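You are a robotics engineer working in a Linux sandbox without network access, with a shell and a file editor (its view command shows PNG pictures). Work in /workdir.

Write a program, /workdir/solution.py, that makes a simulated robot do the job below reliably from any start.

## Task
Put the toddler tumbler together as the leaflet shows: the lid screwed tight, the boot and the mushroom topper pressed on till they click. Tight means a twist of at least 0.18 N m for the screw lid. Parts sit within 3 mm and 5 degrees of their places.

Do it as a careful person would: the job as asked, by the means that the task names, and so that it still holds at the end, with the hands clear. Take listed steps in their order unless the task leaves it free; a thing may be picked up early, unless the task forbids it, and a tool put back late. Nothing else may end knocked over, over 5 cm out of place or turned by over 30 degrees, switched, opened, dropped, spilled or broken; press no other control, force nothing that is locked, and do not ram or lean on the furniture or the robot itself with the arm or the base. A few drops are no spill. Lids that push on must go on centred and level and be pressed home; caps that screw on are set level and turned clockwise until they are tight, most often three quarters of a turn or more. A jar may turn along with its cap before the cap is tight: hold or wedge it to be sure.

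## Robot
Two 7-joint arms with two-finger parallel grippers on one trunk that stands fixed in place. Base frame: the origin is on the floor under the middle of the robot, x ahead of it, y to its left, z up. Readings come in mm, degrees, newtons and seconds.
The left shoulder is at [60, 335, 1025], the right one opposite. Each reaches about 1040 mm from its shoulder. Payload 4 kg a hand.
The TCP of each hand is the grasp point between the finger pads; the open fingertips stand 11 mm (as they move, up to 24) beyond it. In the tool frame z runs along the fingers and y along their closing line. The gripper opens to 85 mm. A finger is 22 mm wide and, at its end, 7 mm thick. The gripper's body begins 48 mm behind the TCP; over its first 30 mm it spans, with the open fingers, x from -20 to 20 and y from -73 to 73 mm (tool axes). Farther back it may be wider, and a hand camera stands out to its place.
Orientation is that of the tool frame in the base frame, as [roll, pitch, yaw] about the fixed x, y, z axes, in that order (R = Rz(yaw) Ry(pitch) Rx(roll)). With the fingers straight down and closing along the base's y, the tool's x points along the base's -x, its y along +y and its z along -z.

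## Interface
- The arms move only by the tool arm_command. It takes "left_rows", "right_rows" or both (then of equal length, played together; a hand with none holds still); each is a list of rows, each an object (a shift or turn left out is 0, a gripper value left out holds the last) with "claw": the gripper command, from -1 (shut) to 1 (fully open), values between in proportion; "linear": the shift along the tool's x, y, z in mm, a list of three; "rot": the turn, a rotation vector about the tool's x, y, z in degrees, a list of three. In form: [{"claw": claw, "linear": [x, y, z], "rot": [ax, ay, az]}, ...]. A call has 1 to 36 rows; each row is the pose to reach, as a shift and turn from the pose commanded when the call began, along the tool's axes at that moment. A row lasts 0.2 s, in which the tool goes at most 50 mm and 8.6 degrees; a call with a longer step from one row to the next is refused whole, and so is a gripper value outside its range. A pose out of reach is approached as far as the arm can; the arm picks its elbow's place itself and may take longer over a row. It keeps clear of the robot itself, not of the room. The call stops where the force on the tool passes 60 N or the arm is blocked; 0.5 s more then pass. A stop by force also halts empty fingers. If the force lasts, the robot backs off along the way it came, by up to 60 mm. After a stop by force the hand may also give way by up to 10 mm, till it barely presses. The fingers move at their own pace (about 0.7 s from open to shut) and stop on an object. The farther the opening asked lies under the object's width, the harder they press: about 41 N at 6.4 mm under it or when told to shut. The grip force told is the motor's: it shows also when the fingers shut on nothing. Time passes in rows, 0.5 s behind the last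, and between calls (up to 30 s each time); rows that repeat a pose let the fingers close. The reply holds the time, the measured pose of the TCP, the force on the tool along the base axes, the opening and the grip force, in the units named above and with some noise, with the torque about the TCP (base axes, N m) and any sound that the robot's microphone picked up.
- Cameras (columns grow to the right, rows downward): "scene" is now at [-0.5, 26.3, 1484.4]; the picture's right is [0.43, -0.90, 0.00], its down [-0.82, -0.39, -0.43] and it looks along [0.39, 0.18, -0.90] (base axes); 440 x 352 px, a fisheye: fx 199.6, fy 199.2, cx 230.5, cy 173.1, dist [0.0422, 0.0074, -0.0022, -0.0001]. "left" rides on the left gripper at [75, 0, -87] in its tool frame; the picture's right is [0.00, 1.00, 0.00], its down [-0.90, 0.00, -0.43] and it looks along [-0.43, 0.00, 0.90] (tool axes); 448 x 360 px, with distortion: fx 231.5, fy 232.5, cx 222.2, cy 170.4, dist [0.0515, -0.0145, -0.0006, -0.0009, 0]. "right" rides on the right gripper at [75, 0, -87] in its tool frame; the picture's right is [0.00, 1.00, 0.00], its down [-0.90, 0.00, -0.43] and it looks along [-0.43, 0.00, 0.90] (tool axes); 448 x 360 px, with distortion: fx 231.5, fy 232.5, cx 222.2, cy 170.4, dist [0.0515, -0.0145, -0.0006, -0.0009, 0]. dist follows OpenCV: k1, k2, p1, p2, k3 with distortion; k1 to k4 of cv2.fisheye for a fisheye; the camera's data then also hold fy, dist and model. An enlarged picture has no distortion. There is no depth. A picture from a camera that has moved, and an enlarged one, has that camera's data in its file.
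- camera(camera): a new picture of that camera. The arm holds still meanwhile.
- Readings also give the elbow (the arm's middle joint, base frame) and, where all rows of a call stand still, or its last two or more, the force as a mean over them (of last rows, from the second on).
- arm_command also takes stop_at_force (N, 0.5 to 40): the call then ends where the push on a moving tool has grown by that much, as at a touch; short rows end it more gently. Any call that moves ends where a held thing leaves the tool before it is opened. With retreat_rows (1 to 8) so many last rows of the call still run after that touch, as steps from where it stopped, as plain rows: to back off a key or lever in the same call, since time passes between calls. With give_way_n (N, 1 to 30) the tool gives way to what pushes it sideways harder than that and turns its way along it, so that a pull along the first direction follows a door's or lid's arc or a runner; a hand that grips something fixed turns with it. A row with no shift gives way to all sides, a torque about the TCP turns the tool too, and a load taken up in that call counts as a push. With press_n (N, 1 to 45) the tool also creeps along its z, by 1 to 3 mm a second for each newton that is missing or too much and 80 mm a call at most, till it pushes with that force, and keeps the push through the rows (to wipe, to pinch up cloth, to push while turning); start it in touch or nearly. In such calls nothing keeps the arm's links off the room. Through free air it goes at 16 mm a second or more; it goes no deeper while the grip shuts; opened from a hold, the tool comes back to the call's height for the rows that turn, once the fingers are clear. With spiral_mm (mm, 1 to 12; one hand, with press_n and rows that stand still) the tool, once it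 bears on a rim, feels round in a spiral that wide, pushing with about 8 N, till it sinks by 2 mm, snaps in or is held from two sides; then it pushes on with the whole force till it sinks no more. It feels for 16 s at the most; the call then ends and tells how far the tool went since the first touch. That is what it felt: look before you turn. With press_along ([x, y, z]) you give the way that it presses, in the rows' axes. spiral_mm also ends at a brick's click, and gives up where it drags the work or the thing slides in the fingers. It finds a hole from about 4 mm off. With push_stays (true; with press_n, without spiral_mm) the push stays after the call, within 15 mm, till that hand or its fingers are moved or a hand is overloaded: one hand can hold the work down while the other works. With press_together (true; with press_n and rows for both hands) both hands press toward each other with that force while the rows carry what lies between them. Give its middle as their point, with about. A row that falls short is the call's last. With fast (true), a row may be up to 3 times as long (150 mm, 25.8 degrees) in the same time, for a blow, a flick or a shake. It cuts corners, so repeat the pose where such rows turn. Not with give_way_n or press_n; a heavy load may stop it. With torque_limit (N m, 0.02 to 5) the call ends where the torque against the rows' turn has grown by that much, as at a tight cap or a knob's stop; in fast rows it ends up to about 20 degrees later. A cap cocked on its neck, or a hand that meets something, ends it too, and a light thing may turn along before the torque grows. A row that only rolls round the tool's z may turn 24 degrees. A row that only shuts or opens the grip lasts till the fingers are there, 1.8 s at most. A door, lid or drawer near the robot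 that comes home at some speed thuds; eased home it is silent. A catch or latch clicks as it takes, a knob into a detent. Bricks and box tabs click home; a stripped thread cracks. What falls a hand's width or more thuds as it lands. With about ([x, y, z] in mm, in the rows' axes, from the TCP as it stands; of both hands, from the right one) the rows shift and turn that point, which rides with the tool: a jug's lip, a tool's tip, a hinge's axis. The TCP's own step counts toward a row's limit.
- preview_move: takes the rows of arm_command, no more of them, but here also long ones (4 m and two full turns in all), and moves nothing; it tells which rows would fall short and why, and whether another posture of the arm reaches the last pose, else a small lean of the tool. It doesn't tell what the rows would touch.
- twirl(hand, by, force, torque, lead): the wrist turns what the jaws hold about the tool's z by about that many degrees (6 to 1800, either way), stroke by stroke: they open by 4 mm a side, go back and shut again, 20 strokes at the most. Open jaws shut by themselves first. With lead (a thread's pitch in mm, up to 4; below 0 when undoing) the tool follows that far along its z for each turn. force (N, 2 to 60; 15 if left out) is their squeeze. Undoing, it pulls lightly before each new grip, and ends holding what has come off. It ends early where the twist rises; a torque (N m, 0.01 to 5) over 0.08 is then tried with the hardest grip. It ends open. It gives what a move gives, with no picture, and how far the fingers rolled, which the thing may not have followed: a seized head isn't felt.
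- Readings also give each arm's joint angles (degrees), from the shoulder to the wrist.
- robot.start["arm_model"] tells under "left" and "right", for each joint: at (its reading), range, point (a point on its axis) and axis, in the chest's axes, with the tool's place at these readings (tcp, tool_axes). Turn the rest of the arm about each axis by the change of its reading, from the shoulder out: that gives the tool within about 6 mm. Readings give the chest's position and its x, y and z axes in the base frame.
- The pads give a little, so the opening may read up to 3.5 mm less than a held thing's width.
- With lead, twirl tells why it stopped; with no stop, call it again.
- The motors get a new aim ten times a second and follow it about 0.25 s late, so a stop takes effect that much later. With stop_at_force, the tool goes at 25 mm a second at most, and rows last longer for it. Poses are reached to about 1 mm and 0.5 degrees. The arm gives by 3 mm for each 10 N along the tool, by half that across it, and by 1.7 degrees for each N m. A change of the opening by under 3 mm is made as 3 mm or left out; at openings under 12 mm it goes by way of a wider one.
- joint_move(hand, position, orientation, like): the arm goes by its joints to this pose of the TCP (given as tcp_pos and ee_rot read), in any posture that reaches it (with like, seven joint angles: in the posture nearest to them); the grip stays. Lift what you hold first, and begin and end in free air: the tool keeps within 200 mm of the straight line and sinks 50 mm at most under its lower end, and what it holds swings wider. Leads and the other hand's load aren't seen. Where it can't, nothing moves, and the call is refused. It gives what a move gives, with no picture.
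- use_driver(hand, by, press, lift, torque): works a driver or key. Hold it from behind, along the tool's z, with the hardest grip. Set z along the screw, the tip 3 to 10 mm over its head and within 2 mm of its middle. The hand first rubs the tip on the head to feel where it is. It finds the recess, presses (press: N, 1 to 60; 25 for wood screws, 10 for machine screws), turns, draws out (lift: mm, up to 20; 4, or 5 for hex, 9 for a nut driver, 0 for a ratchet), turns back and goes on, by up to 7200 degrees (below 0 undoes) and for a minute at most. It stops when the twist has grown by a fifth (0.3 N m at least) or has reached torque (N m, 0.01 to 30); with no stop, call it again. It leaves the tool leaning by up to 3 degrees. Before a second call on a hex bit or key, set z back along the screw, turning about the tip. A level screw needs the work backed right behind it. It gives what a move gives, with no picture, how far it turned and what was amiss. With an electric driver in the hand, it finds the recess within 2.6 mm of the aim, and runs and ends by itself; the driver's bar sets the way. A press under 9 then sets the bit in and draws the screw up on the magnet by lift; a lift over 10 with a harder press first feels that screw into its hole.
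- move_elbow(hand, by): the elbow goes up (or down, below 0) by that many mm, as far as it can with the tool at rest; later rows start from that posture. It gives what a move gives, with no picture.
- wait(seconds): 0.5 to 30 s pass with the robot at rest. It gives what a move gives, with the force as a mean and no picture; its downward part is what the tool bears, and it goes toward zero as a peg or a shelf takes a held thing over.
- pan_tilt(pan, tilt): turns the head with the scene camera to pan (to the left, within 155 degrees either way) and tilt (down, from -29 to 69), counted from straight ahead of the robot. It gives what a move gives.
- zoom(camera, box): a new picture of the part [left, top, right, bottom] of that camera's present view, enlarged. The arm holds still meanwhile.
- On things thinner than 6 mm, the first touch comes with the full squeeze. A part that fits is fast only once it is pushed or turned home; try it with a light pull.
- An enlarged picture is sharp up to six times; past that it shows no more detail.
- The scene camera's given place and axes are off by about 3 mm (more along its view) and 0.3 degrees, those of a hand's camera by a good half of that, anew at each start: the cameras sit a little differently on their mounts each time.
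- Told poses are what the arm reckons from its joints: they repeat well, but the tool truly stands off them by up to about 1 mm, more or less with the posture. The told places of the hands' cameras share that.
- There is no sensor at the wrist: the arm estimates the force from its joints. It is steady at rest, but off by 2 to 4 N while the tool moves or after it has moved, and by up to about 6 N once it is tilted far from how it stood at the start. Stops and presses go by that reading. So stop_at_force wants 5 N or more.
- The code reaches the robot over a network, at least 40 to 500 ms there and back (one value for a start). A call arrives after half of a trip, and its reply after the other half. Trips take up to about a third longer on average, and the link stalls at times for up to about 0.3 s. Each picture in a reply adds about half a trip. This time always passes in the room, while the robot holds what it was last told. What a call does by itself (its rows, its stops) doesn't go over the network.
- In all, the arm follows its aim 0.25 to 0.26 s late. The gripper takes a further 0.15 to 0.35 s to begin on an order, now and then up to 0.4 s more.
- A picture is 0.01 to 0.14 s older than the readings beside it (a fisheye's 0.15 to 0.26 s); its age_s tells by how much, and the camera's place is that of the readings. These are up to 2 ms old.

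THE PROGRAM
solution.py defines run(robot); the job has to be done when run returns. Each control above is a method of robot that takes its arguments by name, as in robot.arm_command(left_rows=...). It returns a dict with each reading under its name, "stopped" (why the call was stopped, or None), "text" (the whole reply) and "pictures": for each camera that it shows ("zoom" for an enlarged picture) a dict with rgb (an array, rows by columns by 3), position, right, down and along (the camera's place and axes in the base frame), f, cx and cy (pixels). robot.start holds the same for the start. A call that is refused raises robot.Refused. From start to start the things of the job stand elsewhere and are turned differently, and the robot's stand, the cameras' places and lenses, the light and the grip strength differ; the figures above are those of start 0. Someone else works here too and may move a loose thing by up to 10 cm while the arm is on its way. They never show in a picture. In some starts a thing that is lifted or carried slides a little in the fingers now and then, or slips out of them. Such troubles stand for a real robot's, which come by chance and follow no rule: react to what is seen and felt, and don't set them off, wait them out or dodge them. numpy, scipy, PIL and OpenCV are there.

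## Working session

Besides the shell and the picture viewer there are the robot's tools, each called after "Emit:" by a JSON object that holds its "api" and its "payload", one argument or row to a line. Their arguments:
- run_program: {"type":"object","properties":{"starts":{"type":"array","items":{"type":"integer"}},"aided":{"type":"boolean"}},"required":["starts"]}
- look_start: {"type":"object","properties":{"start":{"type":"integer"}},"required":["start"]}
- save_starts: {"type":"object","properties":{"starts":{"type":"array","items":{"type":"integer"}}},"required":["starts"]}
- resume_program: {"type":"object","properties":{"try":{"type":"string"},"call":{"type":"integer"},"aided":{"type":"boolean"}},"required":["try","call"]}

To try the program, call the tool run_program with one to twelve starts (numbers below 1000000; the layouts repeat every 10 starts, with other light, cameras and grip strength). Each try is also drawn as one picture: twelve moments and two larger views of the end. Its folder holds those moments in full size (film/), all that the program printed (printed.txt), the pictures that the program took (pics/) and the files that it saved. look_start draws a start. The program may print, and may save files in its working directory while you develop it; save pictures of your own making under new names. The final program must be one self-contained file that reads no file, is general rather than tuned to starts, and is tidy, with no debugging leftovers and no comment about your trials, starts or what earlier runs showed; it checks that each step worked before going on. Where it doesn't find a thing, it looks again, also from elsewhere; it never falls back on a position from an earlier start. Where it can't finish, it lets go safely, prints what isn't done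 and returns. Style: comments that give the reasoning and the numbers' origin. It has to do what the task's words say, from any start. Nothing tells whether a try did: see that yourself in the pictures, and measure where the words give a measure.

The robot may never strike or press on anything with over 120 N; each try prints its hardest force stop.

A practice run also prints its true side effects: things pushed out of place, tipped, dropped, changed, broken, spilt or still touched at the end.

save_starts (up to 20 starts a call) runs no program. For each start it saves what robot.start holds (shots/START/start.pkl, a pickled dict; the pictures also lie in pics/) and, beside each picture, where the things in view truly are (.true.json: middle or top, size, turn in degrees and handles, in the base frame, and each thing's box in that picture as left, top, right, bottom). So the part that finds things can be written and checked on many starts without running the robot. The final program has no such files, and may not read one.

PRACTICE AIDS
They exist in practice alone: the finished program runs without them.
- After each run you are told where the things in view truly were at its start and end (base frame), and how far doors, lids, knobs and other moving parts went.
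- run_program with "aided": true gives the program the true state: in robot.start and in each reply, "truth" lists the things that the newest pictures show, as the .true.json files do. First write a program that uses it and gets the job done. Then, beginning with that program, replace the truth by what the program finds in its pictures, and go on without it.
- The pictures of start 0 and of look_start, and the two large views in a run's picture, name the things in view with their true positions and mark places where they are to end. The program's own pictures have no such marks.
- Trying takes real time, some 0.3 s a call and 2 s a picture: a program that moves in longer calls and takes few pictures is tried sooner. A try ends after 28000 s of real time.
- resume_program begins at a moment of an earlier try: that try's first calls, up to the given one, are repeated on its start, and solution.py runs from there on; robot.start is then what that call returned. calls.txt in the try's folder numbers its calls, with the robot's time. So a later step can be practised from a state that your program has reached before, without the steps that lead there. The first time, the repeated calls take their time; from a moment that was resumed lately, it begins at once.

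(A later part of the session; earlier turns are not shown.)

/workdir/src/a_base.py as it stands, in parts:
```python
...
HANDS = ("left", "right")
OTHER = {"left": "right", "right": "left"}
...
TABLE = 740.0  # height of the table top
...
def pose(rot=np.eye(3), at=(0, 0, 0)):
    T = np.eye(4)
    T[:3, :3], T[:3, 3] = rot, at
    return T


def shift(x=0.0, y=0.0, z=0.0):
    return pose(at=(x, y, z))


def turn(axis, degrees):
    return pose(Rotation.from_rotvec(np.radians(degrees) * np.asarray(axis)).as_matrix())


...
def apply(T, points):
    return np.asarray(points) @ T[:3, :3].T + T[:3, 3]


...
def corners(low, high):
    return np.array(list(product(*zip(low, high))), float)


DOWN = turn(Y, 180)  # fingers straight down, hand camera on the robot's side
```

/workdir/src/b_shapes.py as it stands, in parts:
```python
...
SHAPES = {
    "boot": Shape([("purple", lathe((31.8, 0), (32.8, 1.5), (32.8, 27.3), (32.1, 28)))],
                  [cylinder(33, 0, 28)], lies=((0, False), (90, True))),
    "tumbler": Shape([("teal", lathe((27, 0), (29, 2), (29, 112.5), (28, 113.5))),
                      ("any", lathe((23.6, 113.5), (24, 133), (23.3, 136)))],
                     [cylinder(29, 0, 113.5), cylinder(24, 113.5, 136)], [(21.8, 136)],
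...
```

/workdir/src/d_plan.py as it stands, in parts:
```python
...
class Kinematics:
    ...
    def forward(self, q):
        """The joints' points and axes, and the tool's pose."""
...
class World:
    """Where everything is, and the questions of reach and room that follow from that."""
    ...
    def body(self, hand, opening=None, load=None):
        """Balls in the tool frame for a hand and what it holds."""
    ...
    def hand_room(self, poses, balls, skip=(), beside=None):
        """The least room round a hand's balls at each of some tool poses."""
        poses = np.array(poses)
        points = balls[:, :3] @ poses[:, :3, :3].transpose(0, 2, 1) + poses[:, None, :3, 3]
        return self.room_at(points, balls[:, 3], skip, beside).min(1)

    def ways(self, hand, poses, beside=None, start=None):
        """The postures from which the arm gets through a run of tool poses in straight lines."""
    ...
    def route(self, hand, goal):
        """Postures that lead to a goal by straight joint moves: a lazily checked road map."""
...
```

View /tmp/m2.png

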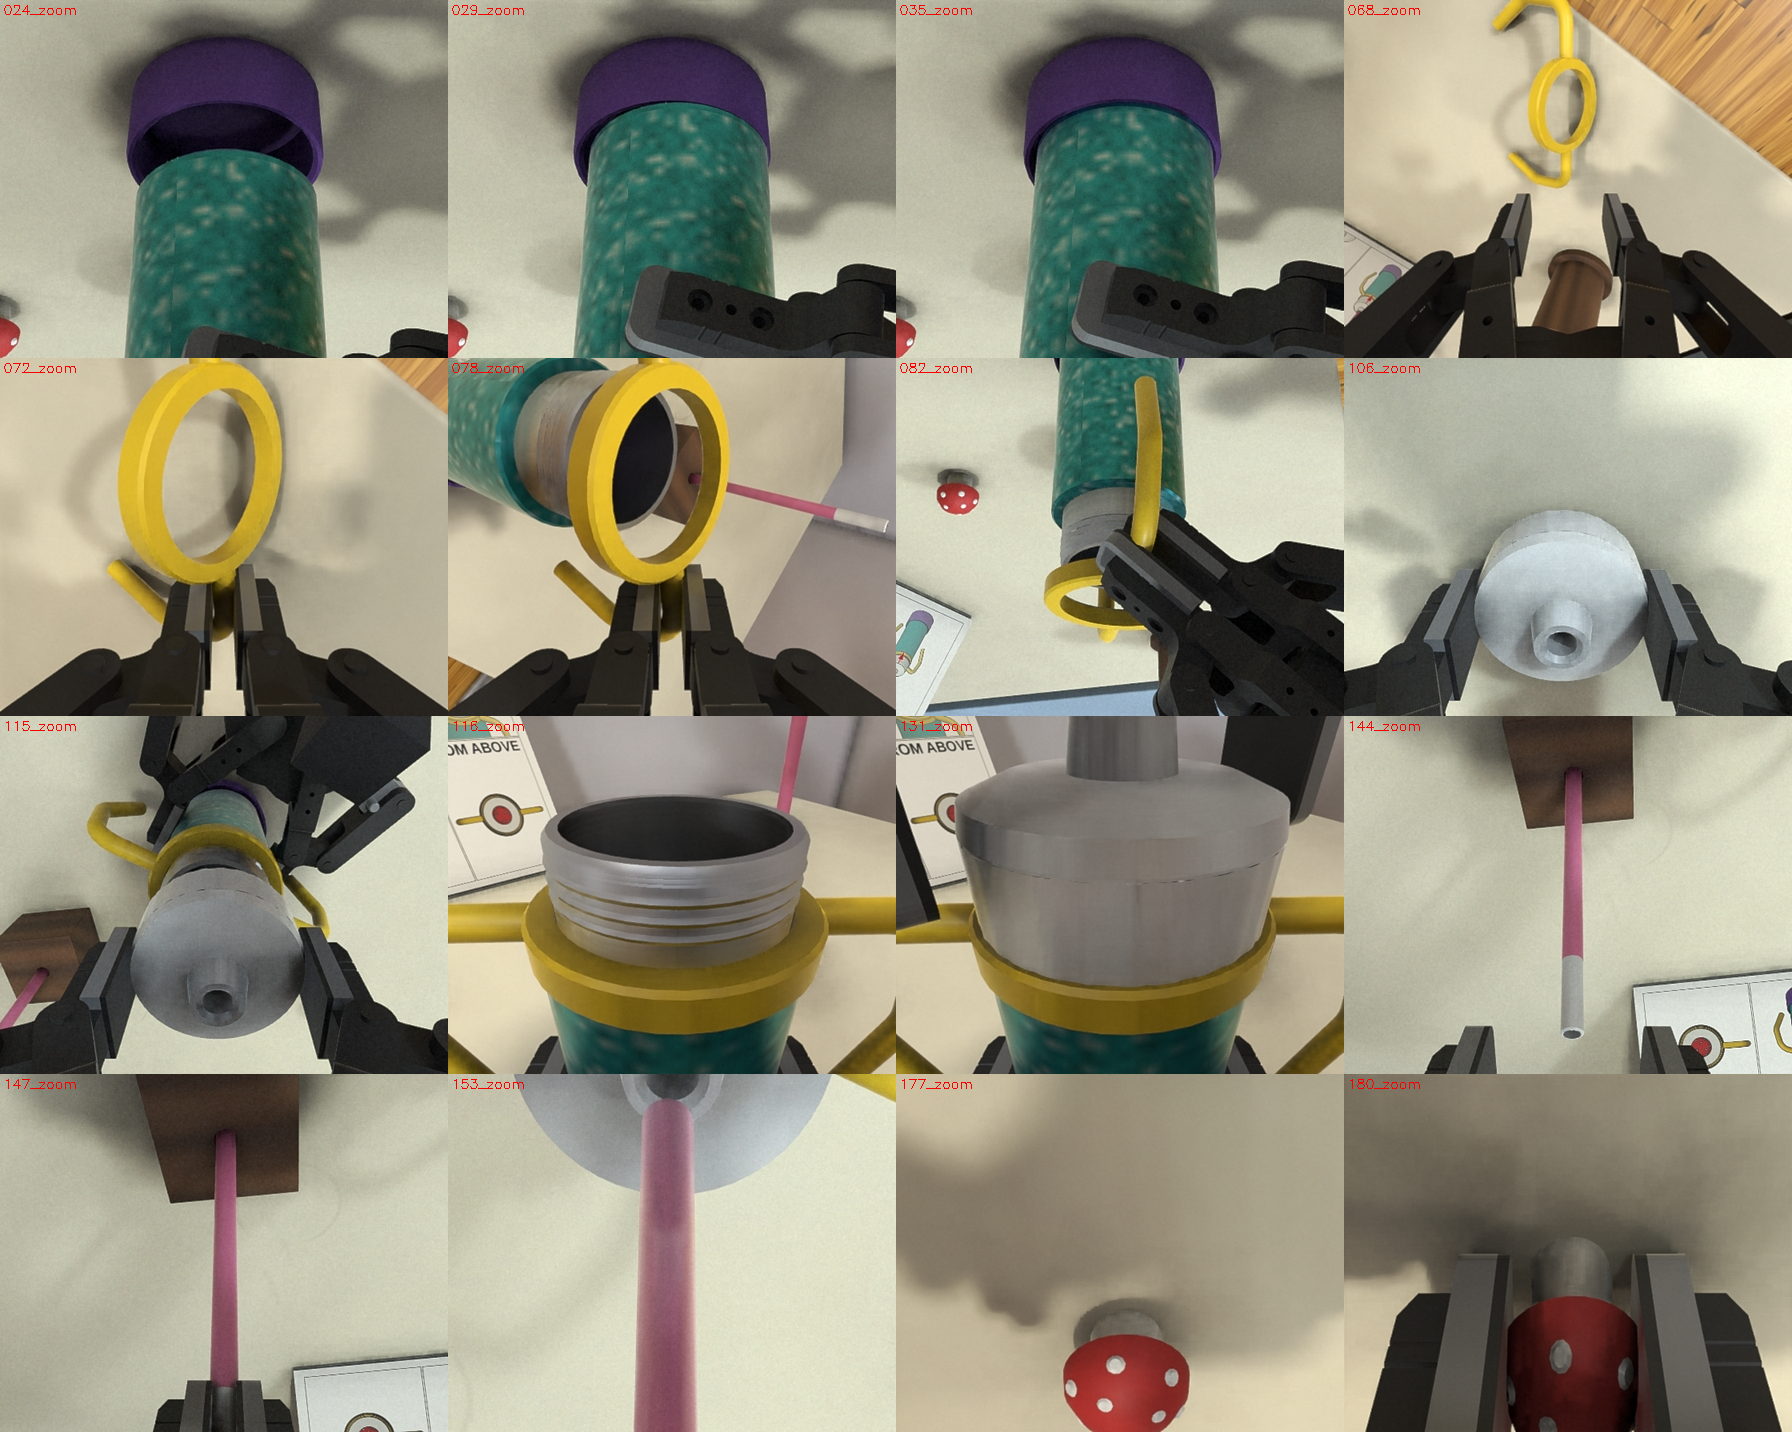

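View /tmp/m3.png

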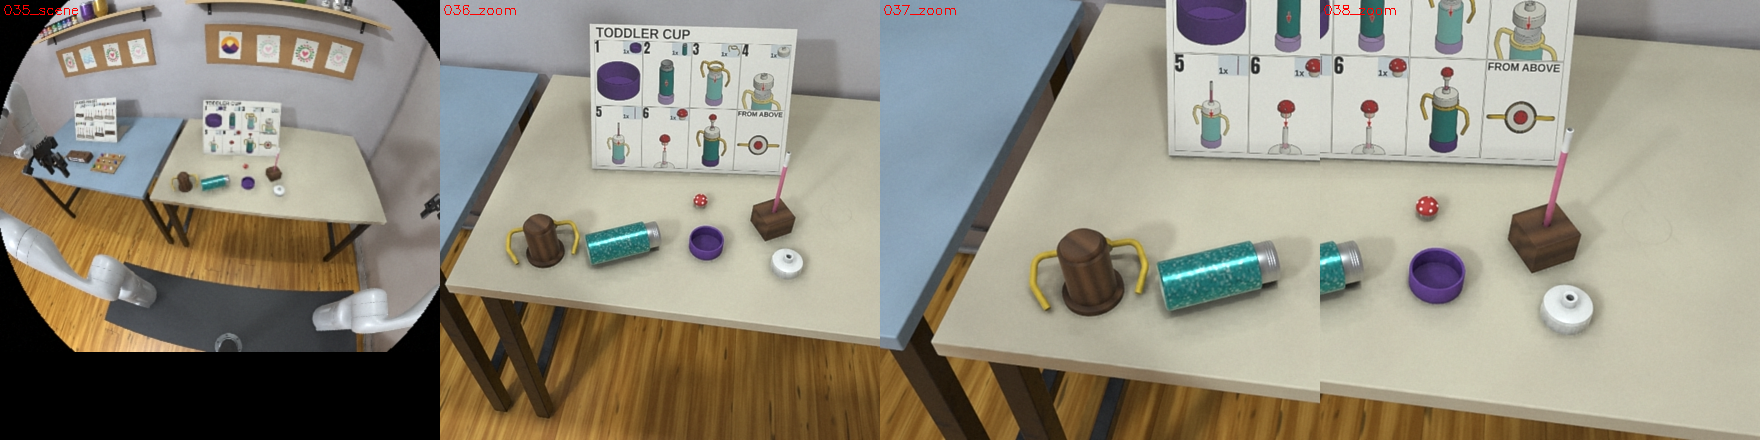

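```bash
cd /workdir && cat > src/e_rig0.py <<'EOF'


class Rig(World):
    def __init__(self, robot):
        super().__init__(robot.start)
        self.robot, self.tool = robot, {}
        self.truth = {}
        self.read(robot.start)
        self.lens = dict(robot.start["pictures"])
        self.mount = {h: inv(self.tool[h]) @ camera_pose(self.lens[h]) for h in HANDS}

    def read(self, reply):
        self.last = reply
        for h in HANDS:
            rot = Rotation.from_euler("xyz", reply[h + "_ee_rot"], degrees=True).as_matrix()
            self.tool[h] = pose(rot, reply[h + "_tcp_pos"])
            self.joints[h] = np.array(reply[h + "_joint angles"])
            self.opening[h] = reply[h + "_opening"]
        for t in reply.get("truth") or []:
            self.truth[t["name"]] = t

    def call(self, control, **arguments):
        reply = getattr(self.robot, control)(**arguments)
        self.read(reply)
        return reply

    def travel(self, hand, T, q):
        for goal in self.route(hand, q):
            start = self.joints[hand]
            n = int(np.abs(goal - start).max() / 70) + 1
            for leg in np.linspace(start, goal, n + 1)[1:]:
                P = T if np.allclose(leg, q) else self.arms[hand].forward(leg)[2][0]
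                r = self.call("joint_move", hand=hand, position=P[:3, 3].tolist(), like=leg.tolist(),
                          orientation=Rotation.from_matrix(P[:3, :3]).as_euler("xyz", degrees=True).tolist())
                print("   leg", hand, r["time_s"], np.round(self.joints[hand] - leg), np.round(self.tool[hand][:3, 3] - P[:3, 3], 1), r["stopped"])

    def go(self, hand, poses):
        best = None
        for T, extra in poses:
            w = self.ways(hand, [T], OTHER[hand])
            if w is None or self.hand_room([T], self.body(hand), (), OTHER[hand])[0] < 20:
                continue
            c = w.cost + norm(w.first - self.joints[hand], axis=1) / 100 + extra
            if best is None or c.min() < best[0]:
                best = c.min(), T, w.first[c.argmin()]
        if best is None:
            return False
        self.travel(hand, *best[1:])
        return True

    def zoom(self, camera, points):
        lens = self.lens[camera]
        C = camera_pose(lens) if camera == "scene" else self.tool[camera] @ self.mount[camera]
        p = apply(inv(C), points)
        r = np.hypot(p[:, 0], p[:, 1])
        a = np.arctan2(r, p[:, 2])
        a = a * (1 + 0.042 * a * a) if camera == "scene" else np.tan(a) * (1 + 0.05 * np.tan(a) ** 2)
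        uv = p[:, :2] * (lens["f"] * a / r)[:, None] + (lens["cx"], lens["cy"])
        size = lens["rgb"].shape[1::-1]
        box = np.clip([uv.min(0), uv.max(0)], 0, size).astype(int).ravel().tolist()
        return self.call("zoom", camera=camera, box=box)["pictures"]["zoom"]


def camera_pose(picture):
    axes = np.column_stack([picture[k] for k in ("right", "down", "along")])
    return pose(Rotation.from_matrix(axes).as_matrix(), picture["position"])


NAMES = {"silicone boot": "boot", "toddler tumbler": "tumbler", "handle ring": "ring", "screw lid": "lid",
         "drinking straw": "straw", "mushroom topper": "topper", "straw holder": "holder", "wooden stand": "stand", "leaflet": "leaflet"}


def true_pose(t):
    n = NAMES[t["name"]]
    c = np.array(t["centre"], float)
    if n == "ring":
        return shift(*c) @ turn(Z, t["yaw"]) @ turn(X, t["tilt"]) @ shift(z=34)
    if n == "tumbler" and t["tilt"] > 45:
        return shift(*c) @ turn(Z, t["yaw"]) @ turn(Y, 90) @ shift(z=-68)
    if n == "leaflet":
        return shift(c[0], c[1], TABLE) @ turn(Z, t["yaw"] + 90) @ shift(x=-96)
    return shift(c[0], c[1], c[2] - t["size"][2] / 2) @ turn(Z, t["yaw"])


def run(robot):
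    import pickle, time
    b = Rig(robot)
    b.things = {"straw": shift(650, -120, 746), "stand": shift(620, 400, 740)}
    t0 = time.time()
    for h, s in (("left", 1), ("right", -1)):
        b.go(h, [(shift(330, 480 * s, 1080) @ turn(Z, a) @ DOWN, 0) for a in (-30, 0, 30)])
    r = b.call("pan_tilt", pan=0, tilt=48)
    print(list(r.get("pictures", {})))
    b.lens["scene"] = b.call("camera", camera="scene")["pictures"]["scene"]
    out = {"tiles": [], "pads": {}, "close": []}
    for y in (420, 140, -140, -420):
        out["tiles"].append(b.zoom("scene", corners((470, y - 170, TABLE), (1000, y + 170, TABLE))))
    for h in HANDS:
        out["pads"][h] = (b.zoom(h, apply(b.tool[h], corners((-15, -60, -30), (15, 60, 20)))), b.tool[h], b.opening[h])
    b.things = {NAMES[n]: true_pose(t) for n, t in b.truth.items() if n in NAMES}
    print({n: np.round(T[:3, 3]) for n, T in b.things.items()})
    out["truth"] = b.truth
    for n in ("ring", "tumbler", "boot", "lid", "topper", "straw"):
        if n not in b.things:
            continue
        mid = apply(b.things[n], SHAPES[n].middle)
        h = "left" if mid[1] > 30 else "right"
        poses = []
        for az in range(-90, 91, 30):
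            for el in (45, 65):
                C = shift(*mid) @ turn(Z, az) @ turn(Y, el - 64.4) @ DOWN
                R = C[:3, :3] @ b.mount[h][:3, :3]
                C = pose(R, mid - R[:, 2] * (260 if n == "straw" else 210))
                poses.append((C @ inv(b.mount[h]), abs(el - (45 if n == "straw" else 65)) / 20))
        if h == "right" and b.tool["left"][0, 3] > 400:
            b.go("left", [(shift(330, 480, 1080) @ DOWN, 0)])
        if h == "left" and b.tool["right"][0, 3] > 400:
            b.go("right", [(shift(330, -480, 1080) @ DOWN, 0)])
        if b.go(h, poses):
            r = SHAPES[n].radius + 15
            pts = apply(b.things[n], SHAPES[n].points)
            out["close"].append((n, h, b.zoom(h, corners(pts.min(0) - 12, pts.max(0) + 12)), dict(b.tool), dict(b.opening), dict(b.joints), dict(b.truth)))
    out["start"] = {k: v for k, v in robot.start.items()}
    pickle.dump(out, open("data.pkl", "wb"))
    print("real", time.time() - t0)
EOF
cat src/a_base.py src/b_shapes.py src/d_plan.py src/e_rig0.py > solution.py; python3 -c "
import pickle,numpy as np,time
import solution as S
st=pickle.load(open('shots/0/start.pkl','rb'))
print(type(st), st.keys())
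w=S.World(st)
for h in S.HANDS:
    w.joints[h]=np.array(st[h+'_joint angles']); w.opening[h]=85
    print(w.arms[h].range.tolist(), w.arms[h].forward(w.joints[h])[2][0][:3,3], st[h+'_tcp_pos'])
t=time.time(); W=w.ways('left',[S.shift(330,480,1080)@S.DOWN],'right'); print(time.time()-t, W)
t=time.time(); print(w.route('left',W.first[0]), time.time()-t)
print({k:(v.shape if hasattr(v,'shape') else v) for k,v in st['pictures']['left'].items()})
"
```

```text
<class 'dict'> dict_keys(['stopped', 'text', 'time_s', 'left_tcp_pos', 'left_ee_rot', 'left_contact_force', 'left_ft_torque', 'left_opening', 'left_grip_force', 'left_joint angles', 'left_elbow', 'right_tcp_pos', 'right_ee_rot', 'right_contact_force', 'right_ft_torque', 'right_opening', 'right_grip_force', 'right_joint angles', 'right_elbow', 'chest position', 'chest axes', 'head pan, tilt', 'pictures', 'arm_model'])
[[-175.0, 175.0], [-126.0, 126.0], [-175.0, 175.0], [2.0, 145.0], [-175.0, 175.0], [-117.0, 117.0], [-175.0, 175.0]] [ 426.18575682  173.27528297 1065.75642277] [425.9, 173.3, 1065.5]
[[-175.0, 175.0], [-126.0, 126.0], [-175.0, 175.0], [2.0, 145.0], [-175.0, 175.0], [-117.0, 117.0], [-175.0, 175.0]] [ 435.69462304 -146.48525876 1109.10810872] [435.6, -147.1, 1109.5]
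0.003374338150024414 Ways(first=array([[-8.60062577e+01,  4.71419341e+01, -1.17053679e+02,
         9.89247806e+01,  4.20545094e+01,  1.02933516e+02,
         1.50521230e+02],
       [-9.22969124e+01,  3.84833962e+01, -1.09926434e+02,
         9.88411603e+01,  3.59715963e+01,  9.51194980e+01,
         1.61153316e+02],
       [-1.04341174e+02,  9.73664132e+00, -8.46803708e+01,
         9.87480600e+01,  9.83129801e+00,  8.04806220e+01,
        -1.61903079e+02],
       [ 6.65043674e+01,  8.75729432e+00,  1.08534608e+02,
         1.01897395e+02, -8.39939563e+00,  8.10019256e+01,
        -1.36442491e+02],
       [ 5.54076695e+01,  1.80914324e+01,  1.08498401e+02,
         1.01910625e+02, -1.72108556e+01,  8.42741669e+01,
        -1.24246166e+02],
       [ 4.76088820e+01,  2.76314166e+01,  1.12624233e+02,
         1.01887096e+02, -2.53427083e+01,  8.95478468e+01,
        -1.12200938e+02],
       [ 4.05609957e+01,  3.67965647e+01,  1.17919239e+02,
         1.01840300e+02, -3.21698075e+01,  9.63271149e+01,
        -1.01030895e+02],
       [ 3.35804399e+01,  4.54873078e+01,  1.23879688e+02,
         1.01769886e+02, -3.76431988e+01,  1.04251418e+02,
        -9.05669646e+01],
       [-8.60621297e+01,  4.71118893e+01, -1.17136295e+02,
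         9.90456722e+01, -1.38019620e+02, -1.02881522e+02,
        -2.95718323e+01],
       [-9.23553779e+01,  3.84503287e+01, -1.10026977e+02,
         9.89547210e+01, -1.44089353e+02, -9.50700568e+01,
        -1.89359750e+01],
       [-9.80129457e+01,  2.93315023e+01, -1.02986832e+02,
         9.88850375e+01, -1.51479467e+02, -8.85121902e+01,
        -7.60799215e+00],
       [-1.02740966e+02,  1.98105029e+01, -9.54610060e+01,
         9.88344768e+01, -1.60153202e+02, -8.35299086e+01,
         4.61394588e+00],
       [ 5.53957888e+01,  1.81747747e+01,  1.08431248e+02,
         1.01902462e+02,  1.62701825e+02, -8.42886867e+01,
         5.57109543e+01],
       [ 4.75958012e+01,  2.77054315e+01,  1.12551577e+02,
         1.01856240e+02,  1.54574460e+02, -8.95731236e+01,
         6.77379826e+01],
       [ 4.05443338e+01,  3.68640478e+01,  1.17845890e+02,
         1.01790132e+02,  1.47745062e+02, -9.63606701e+01,
         7.88938333e+01],
       [ 3.35595080e+01,  4.55496593e+01,  1.23809675e+02,
         1.01703879e+02,  1.42263591e+02, -1.04291829e+02,
         8.93455148e+01],
       [ 8.99932920e+01, -4.75630006e+01,  5.93870454e+01,
         1.01650667e+02,  4.07693375e+01,  1.03403804e+02,
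         1.50060189e+02],
       [ 8.29148347e+01, -3.89257809e+01,  6.55562293e+01,
         1.01739947e+02,  3.50814122e+01,  9.55239862e+01,
         1.60654773e+02],
       [ 5.93631951e+01, -1.14341027e+01,  7.72801554e+01,
         1.01881160e+02,  1.13006803e+01,  8.08464039e+01,
        -1.64152471e+02],
       [-2.92139297e+01, -5.27410910e-02,  1.28325842e-01,
         1.00299925e+02,  3.31391843e-03,  7.97559225e+01,
        -1.50657629e+02],
       [-1.33904980e+02, -9.53536399e+00, -9.08149870e+01,
         9.87702386e+01, -9.64838013e+00,  8.12187031e+01,
        -1.35433745e+02],
       [-1.34922150e+02, -1.83191412e+01, -8.11950557e+01,
         9.87890987e+01, -1.81849074e+01,  8.44072631e+01,
        -1.23975698e+02],
       [-1.39217211e+02, -2.75509532e+01, -7.37328848e+01,
         9.88368116e+01, -2.63608042e+01,  8.95352876e+01,
        -1.12333070e+02],
       [-1.44608321e+02, -3.65649078e+01, -6.67878172e+01,
         9.89041335e+01, -3.34145941e+01,  9.61842147e+01,
        -1.01354831e+02],
       [-1.50654488e+02, -4.51792568e+01, -5.98360524e+01,
         9.89918236e+01, -3.91988466e+01,  1.04001156e+02,
        -9.09997500e+01],
       [ 8.99341298e+01, -4.75314286e+01,  5.92994250e+01,
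         1.01769329e+02, -1.39311379e+02, -1.03350230e+02,
        -3.00310799e+01],
       [ 8.28497478e+01, -3.88886708e+01,  6.54513642e+01,
         1.01851550e+02, -1.44988962e+02, -9.54711662e+01,
        -1.94295030e+01],
       [ 7.58360161e+01, -2.98112949e+01,  7.09191887e+01,
         1.01908611e+02, -1.51966970e+02, -8.88486384e+01,
        -8.18014835e+00],
       [ 6.84247280e+01, -2.04847164e+01,  7.53447114e+01,
         1.01941889e+02, -1.60087284e+02, -8.38415900e+01,
         3.75601482e+00],
       [-1.34878383e+02, -1.83706313e+01, -8.12429394e+01,
         9.87797405e+01,  1.61759838e+02, -8.44074279e+01,
         5.59403263e+01],
       [-1.39205435e+02, -2.76108057e+01, -7.37960170e+01,
         9.88050539e+01,  1.53571683e+02, -8.95510764e+01,
         6.75883982e+01],
       [-1.44611480e+02, -3.66251482e+01, -6.68544443e+01,
         9.88529284e+01,  1.46509448e+02, -9.62113110e+01,
         7.85613378e+01],
       [-1.50667309e+02, -4.52378809e+01, -5.98999485e+01,
         9.89245438e+01,  1.40714233e+02, -1.04037288e+02,
         8.89084037e+01]]), last=array([[-8.60062577e+01,  4.71419341e+01, -1.17053679e+02,
         9.89247806e+01,  4.20545094e+01,  1.02933516e+02,
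         1.50521230e+02],
       [-9.22969124e+01,  3.84833962e+01, -1.09926434e+02,
         9.88411603e+01,  3.59715963e+01,  9.51194980e+01,
         1.61153316e+02],
       [-1.04341174e+02,  9.73664132e+00, -8.46803708e+01,
         9.87480600e+01,  9.83129801e+00,  8.04806220e+01,
        -1.61903079e+02],
       [ 6.65043674e+01,  8.75729432e+00,  1.08534608e+02,
         1.01897395e+02, -8.39939563e+00,  8.10019256e+01,
        -1.36442491e+02],
       [ 5.54076695e+01,  1.80914324e+01,  1.08498401e+02,
         1.01910625e+02, -1.72108556e+01,  8.42741669e+01,
        -1.24246166e+02],
       [ 4.76088820e+01,  2.76314166e+01,  1.12624233e+02,
         1.01887096e+02, -2.53427083e+01,  8.95478468e+01,
        -1.12200938e+02],
       [ 4.05609957e+01,  3.67965647e+01,  1.17919239e+02,
         1.01840300e+02, -3.21698075e+01,  9.63271149e+01,
        -1.01030895e+02],
       [ 3.35804399e+01,  4.54873078e+01,  1.23879688e+02,
         1.01769886e+02, -3.76431988e+01,  1.04251418e+02,
        -9.05669646e+01],
       [-8.60621297e+01,  4.71118893e+01, -1.17136295e+02,
         9.90456722e+01, -1.38019620e+02, -1.02881522e+02,
        -2.95718323e+01],
       [-9.23553779e+01,  3.84503287e+01, -1.10026977e+02,
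         9.89547210e+01, -1.44089353e+02, -9.50700568e+01,
        -1.89359750e+01],
       [-9.80129457e+01,  2.93315023e+01, -1.02986832e+02,
         9.88850375e+01, -1.51479467e+02, -8.85121902e+01,
        -7.60799215e+00],
       [-1.02740966e+02,  1.98105029e+01, -9.54610060e+01,
         9.88344768e+01, -1.60153202e+02, -8.35299086e+01,
         4.61394588e+00],
       [ 5.53957888e+01,  1.81747747e+01,  1.08431248e+02,
         1.01902462e+02,  1.62701825e+02, -8.42886867e+01,
         5.57109543e+01],
       [ 4.75958012e+01,  2.77054315e+01,  1.12551577e+02,
         1.01856240e+02,  1.54574460e+02, -8.95731236e+01,
         6.77379826e+01],
       [ 4.05443338e+01,  3.68640478e+01,  1.17845890e+02,
         1.01790132e+02,  1.47745062e+02, -9.63606701e+01,
         7.88938333e+01],
       [ 3.35595080e+01,  4.55496593e+01,  1.23809675e+02,
         1.01703879e+02,  1.42263591e+02, -1.04291829e+02,
         8.93455148e+01],
       [ 8.99932920e+01, -4.75630006e+01,  5.93870454e+01,
         1.01650667e+02,  4.07693375e+01,  1.03403804e+02,
         1.50060189e+02],
       [ 8.29148347e+01, -3.89257809e+01,  6.55562293e+01,
         1.01739947e+02,  3.50814122e+01,  9.55239862e+01,
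         1.60654773e+02],
       [ 5.93631951e+01, -1.14341027e+01,  7.72801554e+01,
         1.01881160e+02,  1.13006803e+01,  8.08464039e+01,
        -1.64152471e+02],
       [-2.92139297e+01, -5.27410910e-02,  1.28325842e-01,
         1.00299925e+02,  3.31391843e-03,  7.97559225e+01,
        -1.50657629e+02],
       [-1.33904980e+02, -9.53536399e+00, -9.08149870e+01,
         9.87702386e+01, -9.64838013e+00,  8.12187031e+01,
        -1.35433745e+02],
       [-1.34922150e+02, -1.83191412e+01, -8.11950557e+01,
         9.87890987e+01, -1.81849074e+01,  8.44072631e+01,
        -1.23975698e+02],
       [-1.39217211e+02, -2.75509532e+01, -7.37328848e+01,
         9.88368116e+01, -2.63608042e+01,  8.95352876e+01,
        -1.12333070e+02],
       [-1.44608321e+02, -3.65649078e+01, -6.67878172e+01,
         9.89041335e+01, -3.34145941e+01,  9.61842147e+01,
        -1.01354831e+02],
       [-1.50654488e+02, -4.51792568e+01, -5.98360524e+01,
         9.89918236e+01, -3.91988466e+01,  1.04001156e+02,
        -9.09997500e+01],
       [ 8.99341298e+01, -4.75314286e+01,  5.92994250e+01,
         1.01769329e+02, -1.39311379e+02, -1.03350230e+02,
        -3.00310799e+01],
       [ 8.28497478e+01, -3.88886708e+01,  6.54513642e+01,
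         1.01851550e+02, -1.44988962e+02, -9.54711662e+01,
        -1.94295030e+01],
       [ 7.58360161e+01, -2.98112949e+01,  7.09191887e+01,
         1.01908611e+02, -1.51966970e+02, -8.88486384e+01,
        -8.18014835e+00],
       [ 6.84247280e+01, -2.04847164e+01,  7.53447114e+01,
         1.01941889e+02, -1.60087284e+02, -8.38415900e+01,
         3.75601482e+00],
       [-1.34878383e+02, -1.83706313e+01, -8.12429394e+01,
         9.87797405e+01,  1.61759838e+02, -8.44074279e+01,
         5.59403263e+01],
       [-1.39205435e+02, -2.76108057e+01, -7.37960170e+01,
         9.88050539e+01,  1.53571683e+02, -8.95510764e+01,
         6.75883982e+01],
       [-1.44611480e+02, -3.66251482e+01, -6.68544443e+01,
         9.88529284e+01,  1.46509448e+02, -9.62113110e+01,
         7.85613378e+01],
       [-1.50667309e+02, -4.52378809e+01, -5.98999485e+01,
         9.89245438e+01,  1.40714233e+02, -1.04037288e+02,
         8.89084037e+01]]), cost=array([1.13045248e+00, 1.02202216e+00, 1.13317232e+00, 0.00000000e+00,
       0.00000000e+00, 1.53130665e-03, 2.73911287e-01, 1.32320927e+00,
       1.12244778e+00, 1.87987704e-01, 1.02375651e-01, 8.82687400e-01,
       1.25789446e+00, 2.92716587e-01, 2.76425837e-01, 1.33084161e+00,
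       1.20805353e+00, 9.51289987e-01, 1.50105753e+00, 6.82563622e-02,
       0.00000000e+00, 0.00000000e+00, 1.46190190e-03, 2.63331328e-01,
       1.27871093e+00, 1.19953266e+00, 2.13653021e-01, 1.25871382e-01,
       8.73862262e-01, 1.11149401e+00, 2.20341904e-01, 2.65321459e-01,
       1.28549635e+00]))
[array([ -86.00625766,   47.14193406, -117.0536789 ,   98.92478063,
         42.05450936,  102.93351581,  150.52122963])] 0.004385471343994141
{'position': (3,), 'right': (3,), 'down': (3,), 'along': (3,), 'f': 231.5, 'cx': 222.2, 'cy': 170.4, 'fy': 232.5, 'dist': (5,), 'model': 'radial', 'age_s': 0.021, 'rgb': (360, 448, 3)}
```

Emit:
{"api": "run_program", "payload": {
  "starts": [0,1,2,3,4,5,6,7,8,9],
  "aided": true
}}

```text
start 0: the program crashed; ended at 13 s after 6 calls; force stops 0; side effects: none; picture: runs/013_start0/film.png
truly, at the start (base frame, mm): silicone boot middle [676.0, 23.0, 754.0], turned 41.0 degrees; handle ring middle [707.0, 514.0, 757.0], turned -19.0 degrees; drinking straw middle [634.0, -86.0, 840.0], turned -112.0 degrees; toddler tumbler middle [669.0, 337.0, 769.0], turned 132.0 degrees; screw lid middle [658.0, 125.0, 757.0], turned -112.0 degrees; mushroom topper middle [763.0, 92.0, 753.0], turned -12.0 degrees; straw holder middle [634.0, -86.0, 763.0], turned -112.0 degrees; wooden stand middle [636.0, 433.0, 784.0], turned -61.0 degrees
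truly, at the end (base frame, mm): silicone boot middle [676.0, 23.0, 754.0], turned 41.0 degrees; handle ring middle [707.0, 514.0, 757.0], turned -19.0 degrees; drinking straw middle [634.0, -86.0, 840.0], turned -112.0 degrees; toddler tumbler middle [669.0, 337.0, 769.0], turned 132.0 degrees; screw lid middle [658.0, 125.0, 757.0], turned -112.0 degrees; mushroom topper middle [763.0, 92.0, 753.0], turned -12.0 degrees; wooden stand middle [636.0, 433.0, 784.0], turned -61.0 degrees
   leg left 3.0 [ 0. -0.  0.  0. -0. -0.  1.] [-0.1  0.6 -0.5] None
   leg left 5.9 [ 1.  1. -1. -0.  1.  1. -1.] [ 0.1  0.  -0.7] None
   leg right 8.9 [ 0. -0.  1.  0. -0. -0.  0.] [-0.   0.1  0.3] None
   leg right 11.9 [ 1.  1. -1. -0.  1.  1. -1.] [0.  0.2 0. ] None
[]
Traceback (most recent call last):
  File "solution.py", line 561, in run
    b.lens["scene"] = b.call("camera", camera="scene")["pictures"]["scene"]
                      ~~~~~~^^^^^^^^^^^^^^^^^^^^^^^^^^
  File "solution.py", line 491, in call
    self.read(reply)
    ~~~~~~~~~^^^^^^^
  File "solution.py", line 482, in read
    rot = Rotation.from_euler("xyz", reply[h + "_ee_rot"], degrees=True).as_matrix()
                                     ~~~~~^^^^^^^^^^^^^^^
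KeyError: 'left_ee_rot'

start 1: the program crashed; ended at 11 s after 5 calls; force stops 0; side effects: none; picture: runs/013_start1/film.png
truly, at the start (base frame, mm): silicone boot middle [569.0, 174.0, 754.0], turned 10.0 degrees; handle ring middle [627.0, 337.0, 757.0], turned -22.0 degrees; drinking straw middle [810.0, -143.0, 840.0], turned -56.0 degrees; toddler tumbler middle [730.0, 199.0, 769.0], turned -136.0 degrees; screw lid middle [677.0, 58.0, 757.0], turned -58.0 degrees; mushroom topper middle [577.0, 36.0, 753.0], turned -118.0 degrees; wooden stand middle [690.0, 420.0, 784.0], turned -90.0 degrees
truly, at the end (base frame, mm): silicone boot middle [569.0, 174.0, 754.0], turned 10.0 degrees; handle ring middle [627.0, 337.0, 757.0], turned -22.0 degrees; toddler tumbler middle [730.0, 199.0, 769.0], turned -136.0 degrees; screw lid middle [677.0, 58.0, 757.0], turned -58.0 degrees; mushroom topper middle [577.0, 36.0, 753.0], turned -118.0 degrees
   leg left 3.2 [ 1. -1. -0.  0.  1.  0. -1.] [0.1 0.  0.1] None
   leg right 6.2 [-0.  0. -0. -0. -0.  0.  0.] [-0.5 -0.1  0.5] None
   leg right 9.2 [ 1. -1. -0. -0.  1.  1. -1.] [-0.1  0.2  0.2] None
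[]
Traceback (most recent call last):
  File "solution.py", line 561, in run
    b.lens["scene"] = b.call("camera", camera="scene")["pictures"]["scene"]
                      ~~~~~~^^^^^^^^^^^^^^^^^^^^^^^^^^
  File "solution.py", line 491, in call
    self.read(reply)
    ~~~~~~~~~^^^^^^^
  File "solution.py", line 482, in read
    rot = Rotation.from_euler("xyz", reply[h + "_ee_rot"], degrees=True).as_matrix()
                                     ~~~~~^^^^^^^^^^^^^^^
KeyError: 'left_ee_rot'

start 2: the program crashed; ended at 12 s after 5 calls; force stops 0; side effects: none; picture: runs/013_start2/film.png
truly, at the start (base frame, mm): silicone boot middle [565.0, 39.0, 754.0], turned 55.0 degrees; handle ring middle [781.0, 54.0, 757.0], turned 80.0 degrees; drinking straw middle [631.0, -103.0, 840.0], turned -113.0 degrees; toddler tumbler middle [692.0, 209.0, 769.0], turned 174.0 degrees; screw lid middle [714.0, -191.0, 757.0], turned -82.0 degrees; mushroom topper middle [716.0, -107.0, 753.0], turned 72.0 degrees; straw holder middle [631.0, -103.0, 763.0], turned -113.0 degrees; wooden stand middle [690.0, 370.0, 784.0], turned -90.0 degrees
truly, at the end (base frame, mm): silicone boot middle [565.0, 39.0, 754.0], turned 55.0 degrees; handle ring middle [781.0, 54.0, 757.0], turned 80.0 degrees; toddler tumbler middle [692.0, 209.0, 769.0], turned 174.0 degrees; screw lid middle [714.0, -191.0, 757.0], turned -82.0 degrees
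   leg left 3.2 [-0. -0.  0.  0. -0. -0.  0.] [-0.   0.3 -0.3] None
   leg left 6.5 [ 1.  1. -1. -0.  1.  1. -1.] [-0.3 -0.1  0.3] None
   leg right 10.3 [ 1.  1. -1.  0.  1.  1. -2.] [-0.3  0.2 -0.3] None
[]
Traceback (most recent call last):
  File "solution.py", line 561, in run
    b.lens["scene"] = b.call("camera", camera="scene")["pictures"]["scene"]
                      ~~~~~~^^^^^^^^^^^^^^^^^^^^^^^^^^
  File "solution.py", line 491, in call
    self.read(reply)
    ~~~~~~~~~^^^^^^^
  File "solution.py", line 482, in read
    rot = Rotation.from_euler("xyz", reply[h + "_ee_rot"], degrees=True).as_matrix()
                                     ~~~~~^^^^^^^^^^^^^^^
KeyError: 'left_ee_rot'

start 3: the program crashed; ended at 10 s after 5 calls; force stops 0; side effects: none; picture: runs/013_start3/film.png
truly, at the start (base frame, mm): silicone boot middle [572.0, 46.0, 754.0], turned -37.0 degrees; handle ring middle [764.0, 201.0, 757.0], turned 91.0 degrees; drinking straw middle [602.0, -64.0, 840.0], turned -53.0 degrees; toddler tumbler middle [680.0, 225.0, 769.0], turned -87.0 degrees; screw lid middle [806.0, 25.0, 757.0], turned -90.0 degrees; mushroom topper middle [695.0, 58.0, 753.0], turned 120.0 degrees; straw holder middle [601.0, -64.0, 763.0], turned -53.0 degrees
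truly, at the end (base frame, mm): silicone boot middle [572.0, 46.0, 754.0], turned -37.0 degrees; handle ring middle [764.0, 201.0, 757.0], turned 91.0 degrees; drinking straw middle [602.0, -64.0, 840.0], turned -53.0 degrees; toddler tumbler middle [680.0, 225.0, 769.0], turned -87.0 degrees; screw lid middle [806.0, 25.0, 757.0], turned -90.0 degrees; mushroom topper middle [695.0, 58.0, 753.0], turned 120.0 degrees
   leg left 3.4 [ 0.  1. -1.  0.  1.  1. -1.] [-0.5  0.2 -0.3] None
   leg right 6.2 [ 0. -0.  0.  0. -0. -0.  0.] [ 0.1 -0.2 -0.3] None
   leg right 8.8 [ 1.  1. -1. -0.  1.  1. -1.] [-0.4  0.   0.1] None
[]
Traceback (most recent call last):
  File "solution.py", line 561, in run
    b.lens["scene"] = b.call("camera", camera="scene")["pictures"]["scene"]
                      ~~~~~~^^^^^^^^^^^^^^^^^^^^^^^^^^
  File "solution.py", line 491, in call
    self.read(reply)
    ~~~~~~~~~^^^^^^^
  File "solution.py", line 482, in read
    rot = Rotation.from_euler("xyz", reply[h + "_ee_rot"], degrees=True).as_matrix()
                                     ~~~~~^^^^^^^^^^^^^^^
KeyError: 'left_ee_rot'

start 4: the program crashed; ended at 13 s after 6 calls; force stops 0; side effects: none; picture: runs/013_start4/film.png
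truly, at the start (base frame, mm): silicone boot middle [643.0, 6.0, 754.0], turned 7.0 degrees; handle ring middle [597.0, 313.0, 757.0], turned 111.0 degrees; drinking straw middle [715.0, -118.0, 840.0], turned -60.0 degrees; toddler tumbler middle [612.0, 161.0, 769.0], turned -64.0 degrees; screw lid middle [617.0, -146.0, 757.0], turned -109.0 degrees; mushroom topper middle [754.0, 27.0, 753.0], turned 85.0 degrees; wooden stand middle [586.0, 308.0, 784.0], turned -117.0 degrees; straw holder middle [715.0, -118.0, 763.0], turned -60.0 degrees
truly, at the end (base frame, mm): silicone boot middle [643.0, 6.0, 754.0], turned 7.0 degrees; handle ring middle [597.0, 313.0, 757.0], turned 111.0 degrees; drinking straw middle [715.0, -118.0, 840.0], turned -60.0 degrees; toddler tumbler middle [612.0, 161.0, 769.0], turned -64.0 degrees; screw lid middle [617.0, -146.0, 757.0], turned -109.0 degrees; mushroom topper middle [754.0, 27.0, 753.0], turned 85.0 degrees; wooden stand middle [586.0, 308.0, 784.0], turned -117.0 degrees
   leg left 2.9 [ 0. -0.  1. -0. -0. -0.  0.] [ 0.2  0.4 -0.4] None
   leg left 5.9 [ 1.  1. -1.  0.  1.  1. -1.] [-0.3  0.4 -0.4] None
   leg right 8.5 [-0. -0. -0.  0. -0. -0.  0.] [-0.2 -0.4  0.1] None
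   leg right 11.0 [ 0.  1. -1.  0.  1.  1. -2.] [0.  0.2 0.1] None
[]
Traceback (most recent call last):
  File "solution.py", line 561, in run
    b.lens["scene"] = b.call("camera", camera="scene")["pictures"]["scene"]
                      ~~~~~~^^^^^^^^^^^^^^^^^^^^^^^^^^
  File "solution.py", line 491, in call
    self.read(reply)
    ~~~~~~~~~^^^^^^^
  File "solution.py", line 482, in read
    rot = Rotation.from_euler("xyz", reply[h + "_ee_rot"], degrees=True).as_matrix()
                                     ~~~~~^^^^^^^^^^^^^^^
KeyError: 'left_ee_rot'

start 5: the program crashed; ended at 12 s after 6 calls; force stops 0; side effects: none; picture: runs/013_start5/film.png
truly, at the start (base frame, mm): silicone boot middle [593.0, -51.0, 754.0], turned -89.0 degrees; handle ring middle [555.0, 283.0, 757.0], turned -146.0 degrees; drinking straw middle [700.0, -189.0, 840.0], turned -83.0 degrees; toddler tumbler middle [709.0, 286.0, 769.0], turned 76.0 degrees; screw lid middle [646.0, 60.0, 757.0], turned 110.0 degrees; mushroom topper middle [750.0, 53.0, 753.0], turned 45.0 degrees; straw holder middle [700.0, -189.0, 763.0], turned -83.0 degrees
truly, at the end (base frame, mm): silicone boot middle [593.0, -51.0, 754.0], turned -89.0 degrees; handle ring middle [555.0, 283.0, 757.0], turned -146.0 degrees; drinking straw middle [700.0, -189.0, 840.0], turned -83.0 degrees; toddler tumbler middle [709.0, 286.0, 769.0], turned 76.0 degrees; screw lid middle [646.0, 60.0, 757.0], turned 110.0 degrees; mushroom topper middle [750.0, 53.0, 753.0], turned 45.0 degrees
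   leg left 2.9 [ 1. -0.  1. -0. -0.  0.  0.] [ 0.1  0.  -0.3] None
   leg left 5.8 [ 1.  1. -1. -0.  1.  1. -1.] [0.  0.5 0. ] None
   leg right 8.2 [-0. -0. -0.  0. -0. -0.  0.] [ 0.2 -0.   0.2] None
   leg right 10.6 [-0.  1. -1.  0.  1.  0. -1.] [-1.  -0.3  0.6] None
[]
Traceback (most recent call last):
  File "solution.py", line 561, in run
    b.lens["scene"] = b.call("camera", camera="scene")["pictures"]["scene"]
                      ~~~~~~^^^^^^^^^^^^^^^^^^^^^^^^^^
  File "solution.py", line 491, in call
    self.read(reply)
    ~~~~~~~~~^^^^^^^
  File "solution.py", line 482, in read
    rot = Rotation.from_euler("xyz", reply[h + "_ee_rot"], degrees=True).as_matrix()
                                     ~~~~~^^^^^^^^^^^^^^^
KeyError: 'left_ee_rot'

start 6: the program crashed; ended at 12 s after 6 calls; force stops 0; side effects: none; picture: runs/013_start6/film.png
truly, at the start (base frame, mm): silicone boot middle [600.0, 43.0, 754.0], turned 97.0 degrees; handle ring middle [647.0, 340.0, 757.0], turned -169.0 degrees; drinking straw middle [626.0, -154.0, 840.0], turned -89.0 degrees; toddler tumbler middle [688.0, -57.0, 769.0], turned 4.0 degrees; screw lid middle [838.0, 174.0, 757.0], turned 3.0 degrees; mushroom topper middle [680.0, 222.0, 753.0], turned -131.0 degrees; straw holder middle [626.0, -154.0, 763.0], turned -89.0 degrees; wooden stand middle [597.0, 434.0, 784.0], turned -113.0 degrees
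truly, at the end (base frame, mm): silicone boot middle [600.0, 43.0, 754.0], turned 97.0 degrees; handle ring middle [647.0, 340.0, 757.0], turned -169.0 degrees; drinking straw middle [626.0, -154.0, 840.0], turned -89.0 degrees; toddler tumbler middle [688.0, -57.0, 769.0], turned 4.0 degrees; screw lid middle [838.0, 174.0, 757.0], turned 3.0 degrees; mushroom topper middle [680.0, 222.0, 753.0], turned -131.0 degrees; wooden stand middle [597.0, 434.0, 784.0], turned -113.0 degrees
   leg left 2.5 [-0. -1.  1.  0. -1. -1.  1.] [-0.5 -0.3  0.4] None
   leg left 5.1 [ 0.  0. -0. -0.  0.  0. -0.] [-0.6  0.1  0.3] None
   leg right 7.8 [-0. -0.  0.  0. -0. -0.  1.] [ 0.1 -0.4 -0.1] None
   leg right 10.4 [ 1.  1. -1. -0.  1.  1. -2.] [ 0.2  0.1 -0.1] None
[]
Traceback (most recent call last):
  File "solution.py", line 561, in run
    b.lens["scene"] = b.call("camera", camera="scene")["pictures"]["scene"]
                      ~~~~~~^^^^^^^^^^^^^^^^^^^^^^^^^^
  File "solution.py", line 491, in call
    self.read(reply)
    ~~~~~~~~~^^^^^^^
  File "solution.py", line 482, in read
    rot = Rotation.from_euler("xyz", reply[h + "_ee_rot"], degrees=True).as_matrix()
                                     ~~~~~^^^^^^^^^^^^^^^
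KeyError: 'left_ee_rot'

start 7: the program crashed; ended at 12 s after 6 calls; force stops 0; side effects: none; picture: runs/013_start7/film.png
truly, at the start (base frame, mm): silicone boot middle [606.0, 10.0, 754.0], turned 113.0 degrees; handle ring middle [590.0, 311.0, 757.0], turned -146.0 degrees; drinking straw middle [734.0, -103.0, 840.0], turned -94.0 degrees; toddler tumbler middle [727.0, 29.0, 769.0], turned -121.0 degrees; screw lid middle [562.0, 109.0, 757.0], turned 93.0 degrees; mushroom topper middle [690.0, 158.0, 753.0], turned -47.0 degrees; wooden stand middle [690.0, 420.0, 784.0], turned -90.0 degrees; straw holder middle [734.0, -103.0, 763.0], turned -94.0 degrees
truly, at the end (base frame, mm): silicone boot middle [606.0, 10.0, 754.0], turned 113.0 degrees; handle ring middle [590.0, 311.0, 757.0], turned -146.0 degrees; drinking straw middle [734.0, -103.0, 840.0], turned -94.0 degrees; toddler tumbler middle [727.0, 29.0, 769.0], turned -121.0 degrees; screw lid middle [562.0, 109.0, 757.0], turned 93.0 degrees; mushroom topper middle [690.0, 158.0, 753.0], turned -47.0 degrees
   leg left 2.8 [ 0. -0.  0.  0. -0. -0.  1.] [0.3 0.3 0.5] None
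   leg left 5.6 [ 1.  1. -1. -0.  1.  1. -2.] [-0.3  0.4  0. ] None
   leg right 8.1 [ 0. -0.  0. -0. -0. -0.  0.] [ 0.4 -0.1  0.3] None
   leg right 10.6 [ 1.  1. -1. -0.  1.  1. -2.] [-0.3 -0.2 -0.3] None
[]
Traceback (most recent call last):
  File "solution.py", line 561, in run
    b.lens["scene"] = b.call("camera", camera="scene")["pictures"]["scene"]
                      ~~~~~~^^^^^^^^^^^^^^^^^^^^^^^^^^
  File "solution.py", line 491, in call
    self.read(reply)
    ~~~~~~~~~^^^^^^^
  File "solution.py", line 482, in read
    rot = Rotation.from_euler("xyz", reply[h + "_ee_rot"], degrees=True).as_matrix()
                                     ~~~~~^^^^^^^^^^^^^^^
KeyError: 'left_ee_rot'

start 8: the program crashed; ended at 10 s after 5 calls; force stops 0; side effects: none; picture: runs/013_start8/film.png
truly, at the start (base frame, mm): silicone boot middle [623.0, 10.0, 754.0], turned 119.0 degrees; handle ring middle [555.0, 270.0, 757.0], turned -155.0 degrees; drinking straw middle [714.0, -169.0, 840.0], turned -94.0 degrees; toddler tumbler middle [745.0, 294.0, 769.0], turned 15.0 degrees; screw lid middle [709.0, 119.0, 757.0], turned 141.0 degrees; mushroom topper middle [816.0, 201.0, 753.0], turned 23.0 degrees; straw holder middle [714.0, -169.0, 763.0], turned -94.0 degrees
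truly, at the end (base frame, mm): silicone boot middle [623.0, 10.0, 754.0], turned 119.0 degrees; handle ring middle [555.0, 270.0, 757.0], turned -155.0 degrees; toddler tumbler middle [745.0, 294.0, 769.0], turned 15.0 degrees; screw lid middle [709.0, 119.0, 757.0], turned 141.0 degrees
   leg left 1.7 [-2. -0. -2.  0.  0. -0. -0.] [-0.6 -0.5  0.6] None
   leg right 4.8 [ 0. -0.  1. -0. -0. -0.  0.] [ 0.3  0.4 -0.1] None
   leg right 7.8 [ 1.  1. -0. -0.  1.  1. -1.] [ 0.2 -0.4 -0.1] None
[]
Traceback (most recent call last):
  File "solution.py", line 561, in run
    b.lens["scene"] = b.call("camera", camera="scene")["pictures"]["scene"]
                      ~~~~~~^^^^^^^^^^^^^^^^^^^^^^^^^^
  File "solution.py", line 491, in call
    self.read(reply)
    ~~~~~~~~~^^^^^^^
  File "solution.py", line 482, in read
    rot = Rotation.from_euler("xyz", reply[h + "_ee_rot"], degrees=True).as_matrix()
                                     ~~~~~^^^^^^^^^^^^^^^
KeyError: 'left_ee_rot'

start 9: the program crashed; ended at 11 s after 5 calls; force stops 0; side effects: none; picture: runs/013_start9/film.png
truly, at the start (base frame, mm): silicone boot middle [624.0, 2.0, 754.0], turned 113.0 degrees; handle ring middle [609.0, 245.0, 757.0], turned 128.0 degrees; drinking straw middle [724.0, -126.0, 840.0], turned -117.0 degrees; toddler tumbler middle [764.0, 0.0, 769.0], turned -42.0 degrees; screw lid middle [580.0, -160.0, 757.0], turned -13.0 degrees; mushroom topper middle [632.0, 125.0, 753.0], turned 124.0 degrees; straw holder middle [724.0, -125.0, 763.0], turned -117.0 degrees
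truly, at the end (base frame, mm): silicone boot middle [624.0, 2.0, 754.0], turned 113.0 degrees; handle ring middle [609.0, 245.0, 757.0], turned 128.0 degrees; toddler tumbler middle [764.0, 0.0, 769.0], turned -42.0 degrees; screw lid middle [580.0, -160.0, 757.0], turned -13.0 degrees; mushroom topper middle [632.0, 125.0, 753.0], turned 124.0 degrees
   leg left 2.9 [ 0. -0.  1.  0. -0. -0.  0.] [-0.4  0.1 -0.2] None
   leg left 5.8 [ 1.  2. -1. -0.  1.  1. -2.] [-0.6  0.9  0.2] None
   leg right 9.0 [ 0.  2. -1.  0.  1.  1. -2.] [-0.2 -0.5  0.1] None
[]
Traceback (most recent call last):
  File "solution.py", line 561, in run
    b.lens["scene"] = b.call("camera", camera="scene")["pictures"]["scene"]
                      ~~~~~~^^^^^^^^^^^^^^^^^^^^^^^^^^
  File "solution.py", line 491, in call
    self.read(reply)
    ~~~~~~~~~^^^^^^^
  File "solution.py", line 482, in read
    rot = Rotation.from_euler("xyz", reply[h + "_ee_rot"], degrees=True).as_matrix()
                                     ~~~~~^^^^^^^^^^^^^^^
KeyError: 'left_ee_rot'
```

```bash
cd /workdir && python3 - <<'EOF'
s=open('src/e_rig0.py').read()
s=s.replace("""        for h in HANDS:
            rot = Rotation""","""        for h in HANDS if "left_ee_rot" in reply else ():
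            rot = Rotation""")
s=s.replace("class Rig(World):","LOG = open('log.txt', 'w', buffering=1)\ndef print(*a):\n    LOG.write(' '.join(map(str, a)) + '\\n')\n\n\nclass Rig(World):")
open('src/e_rig0.py','w').write(s)
EOF
cat src/a_base.py src/b_shapes.py src/d_plan.py src/e_rig0.py > solution.py; rm -rf runs/013*
```

```text
(no output)
```

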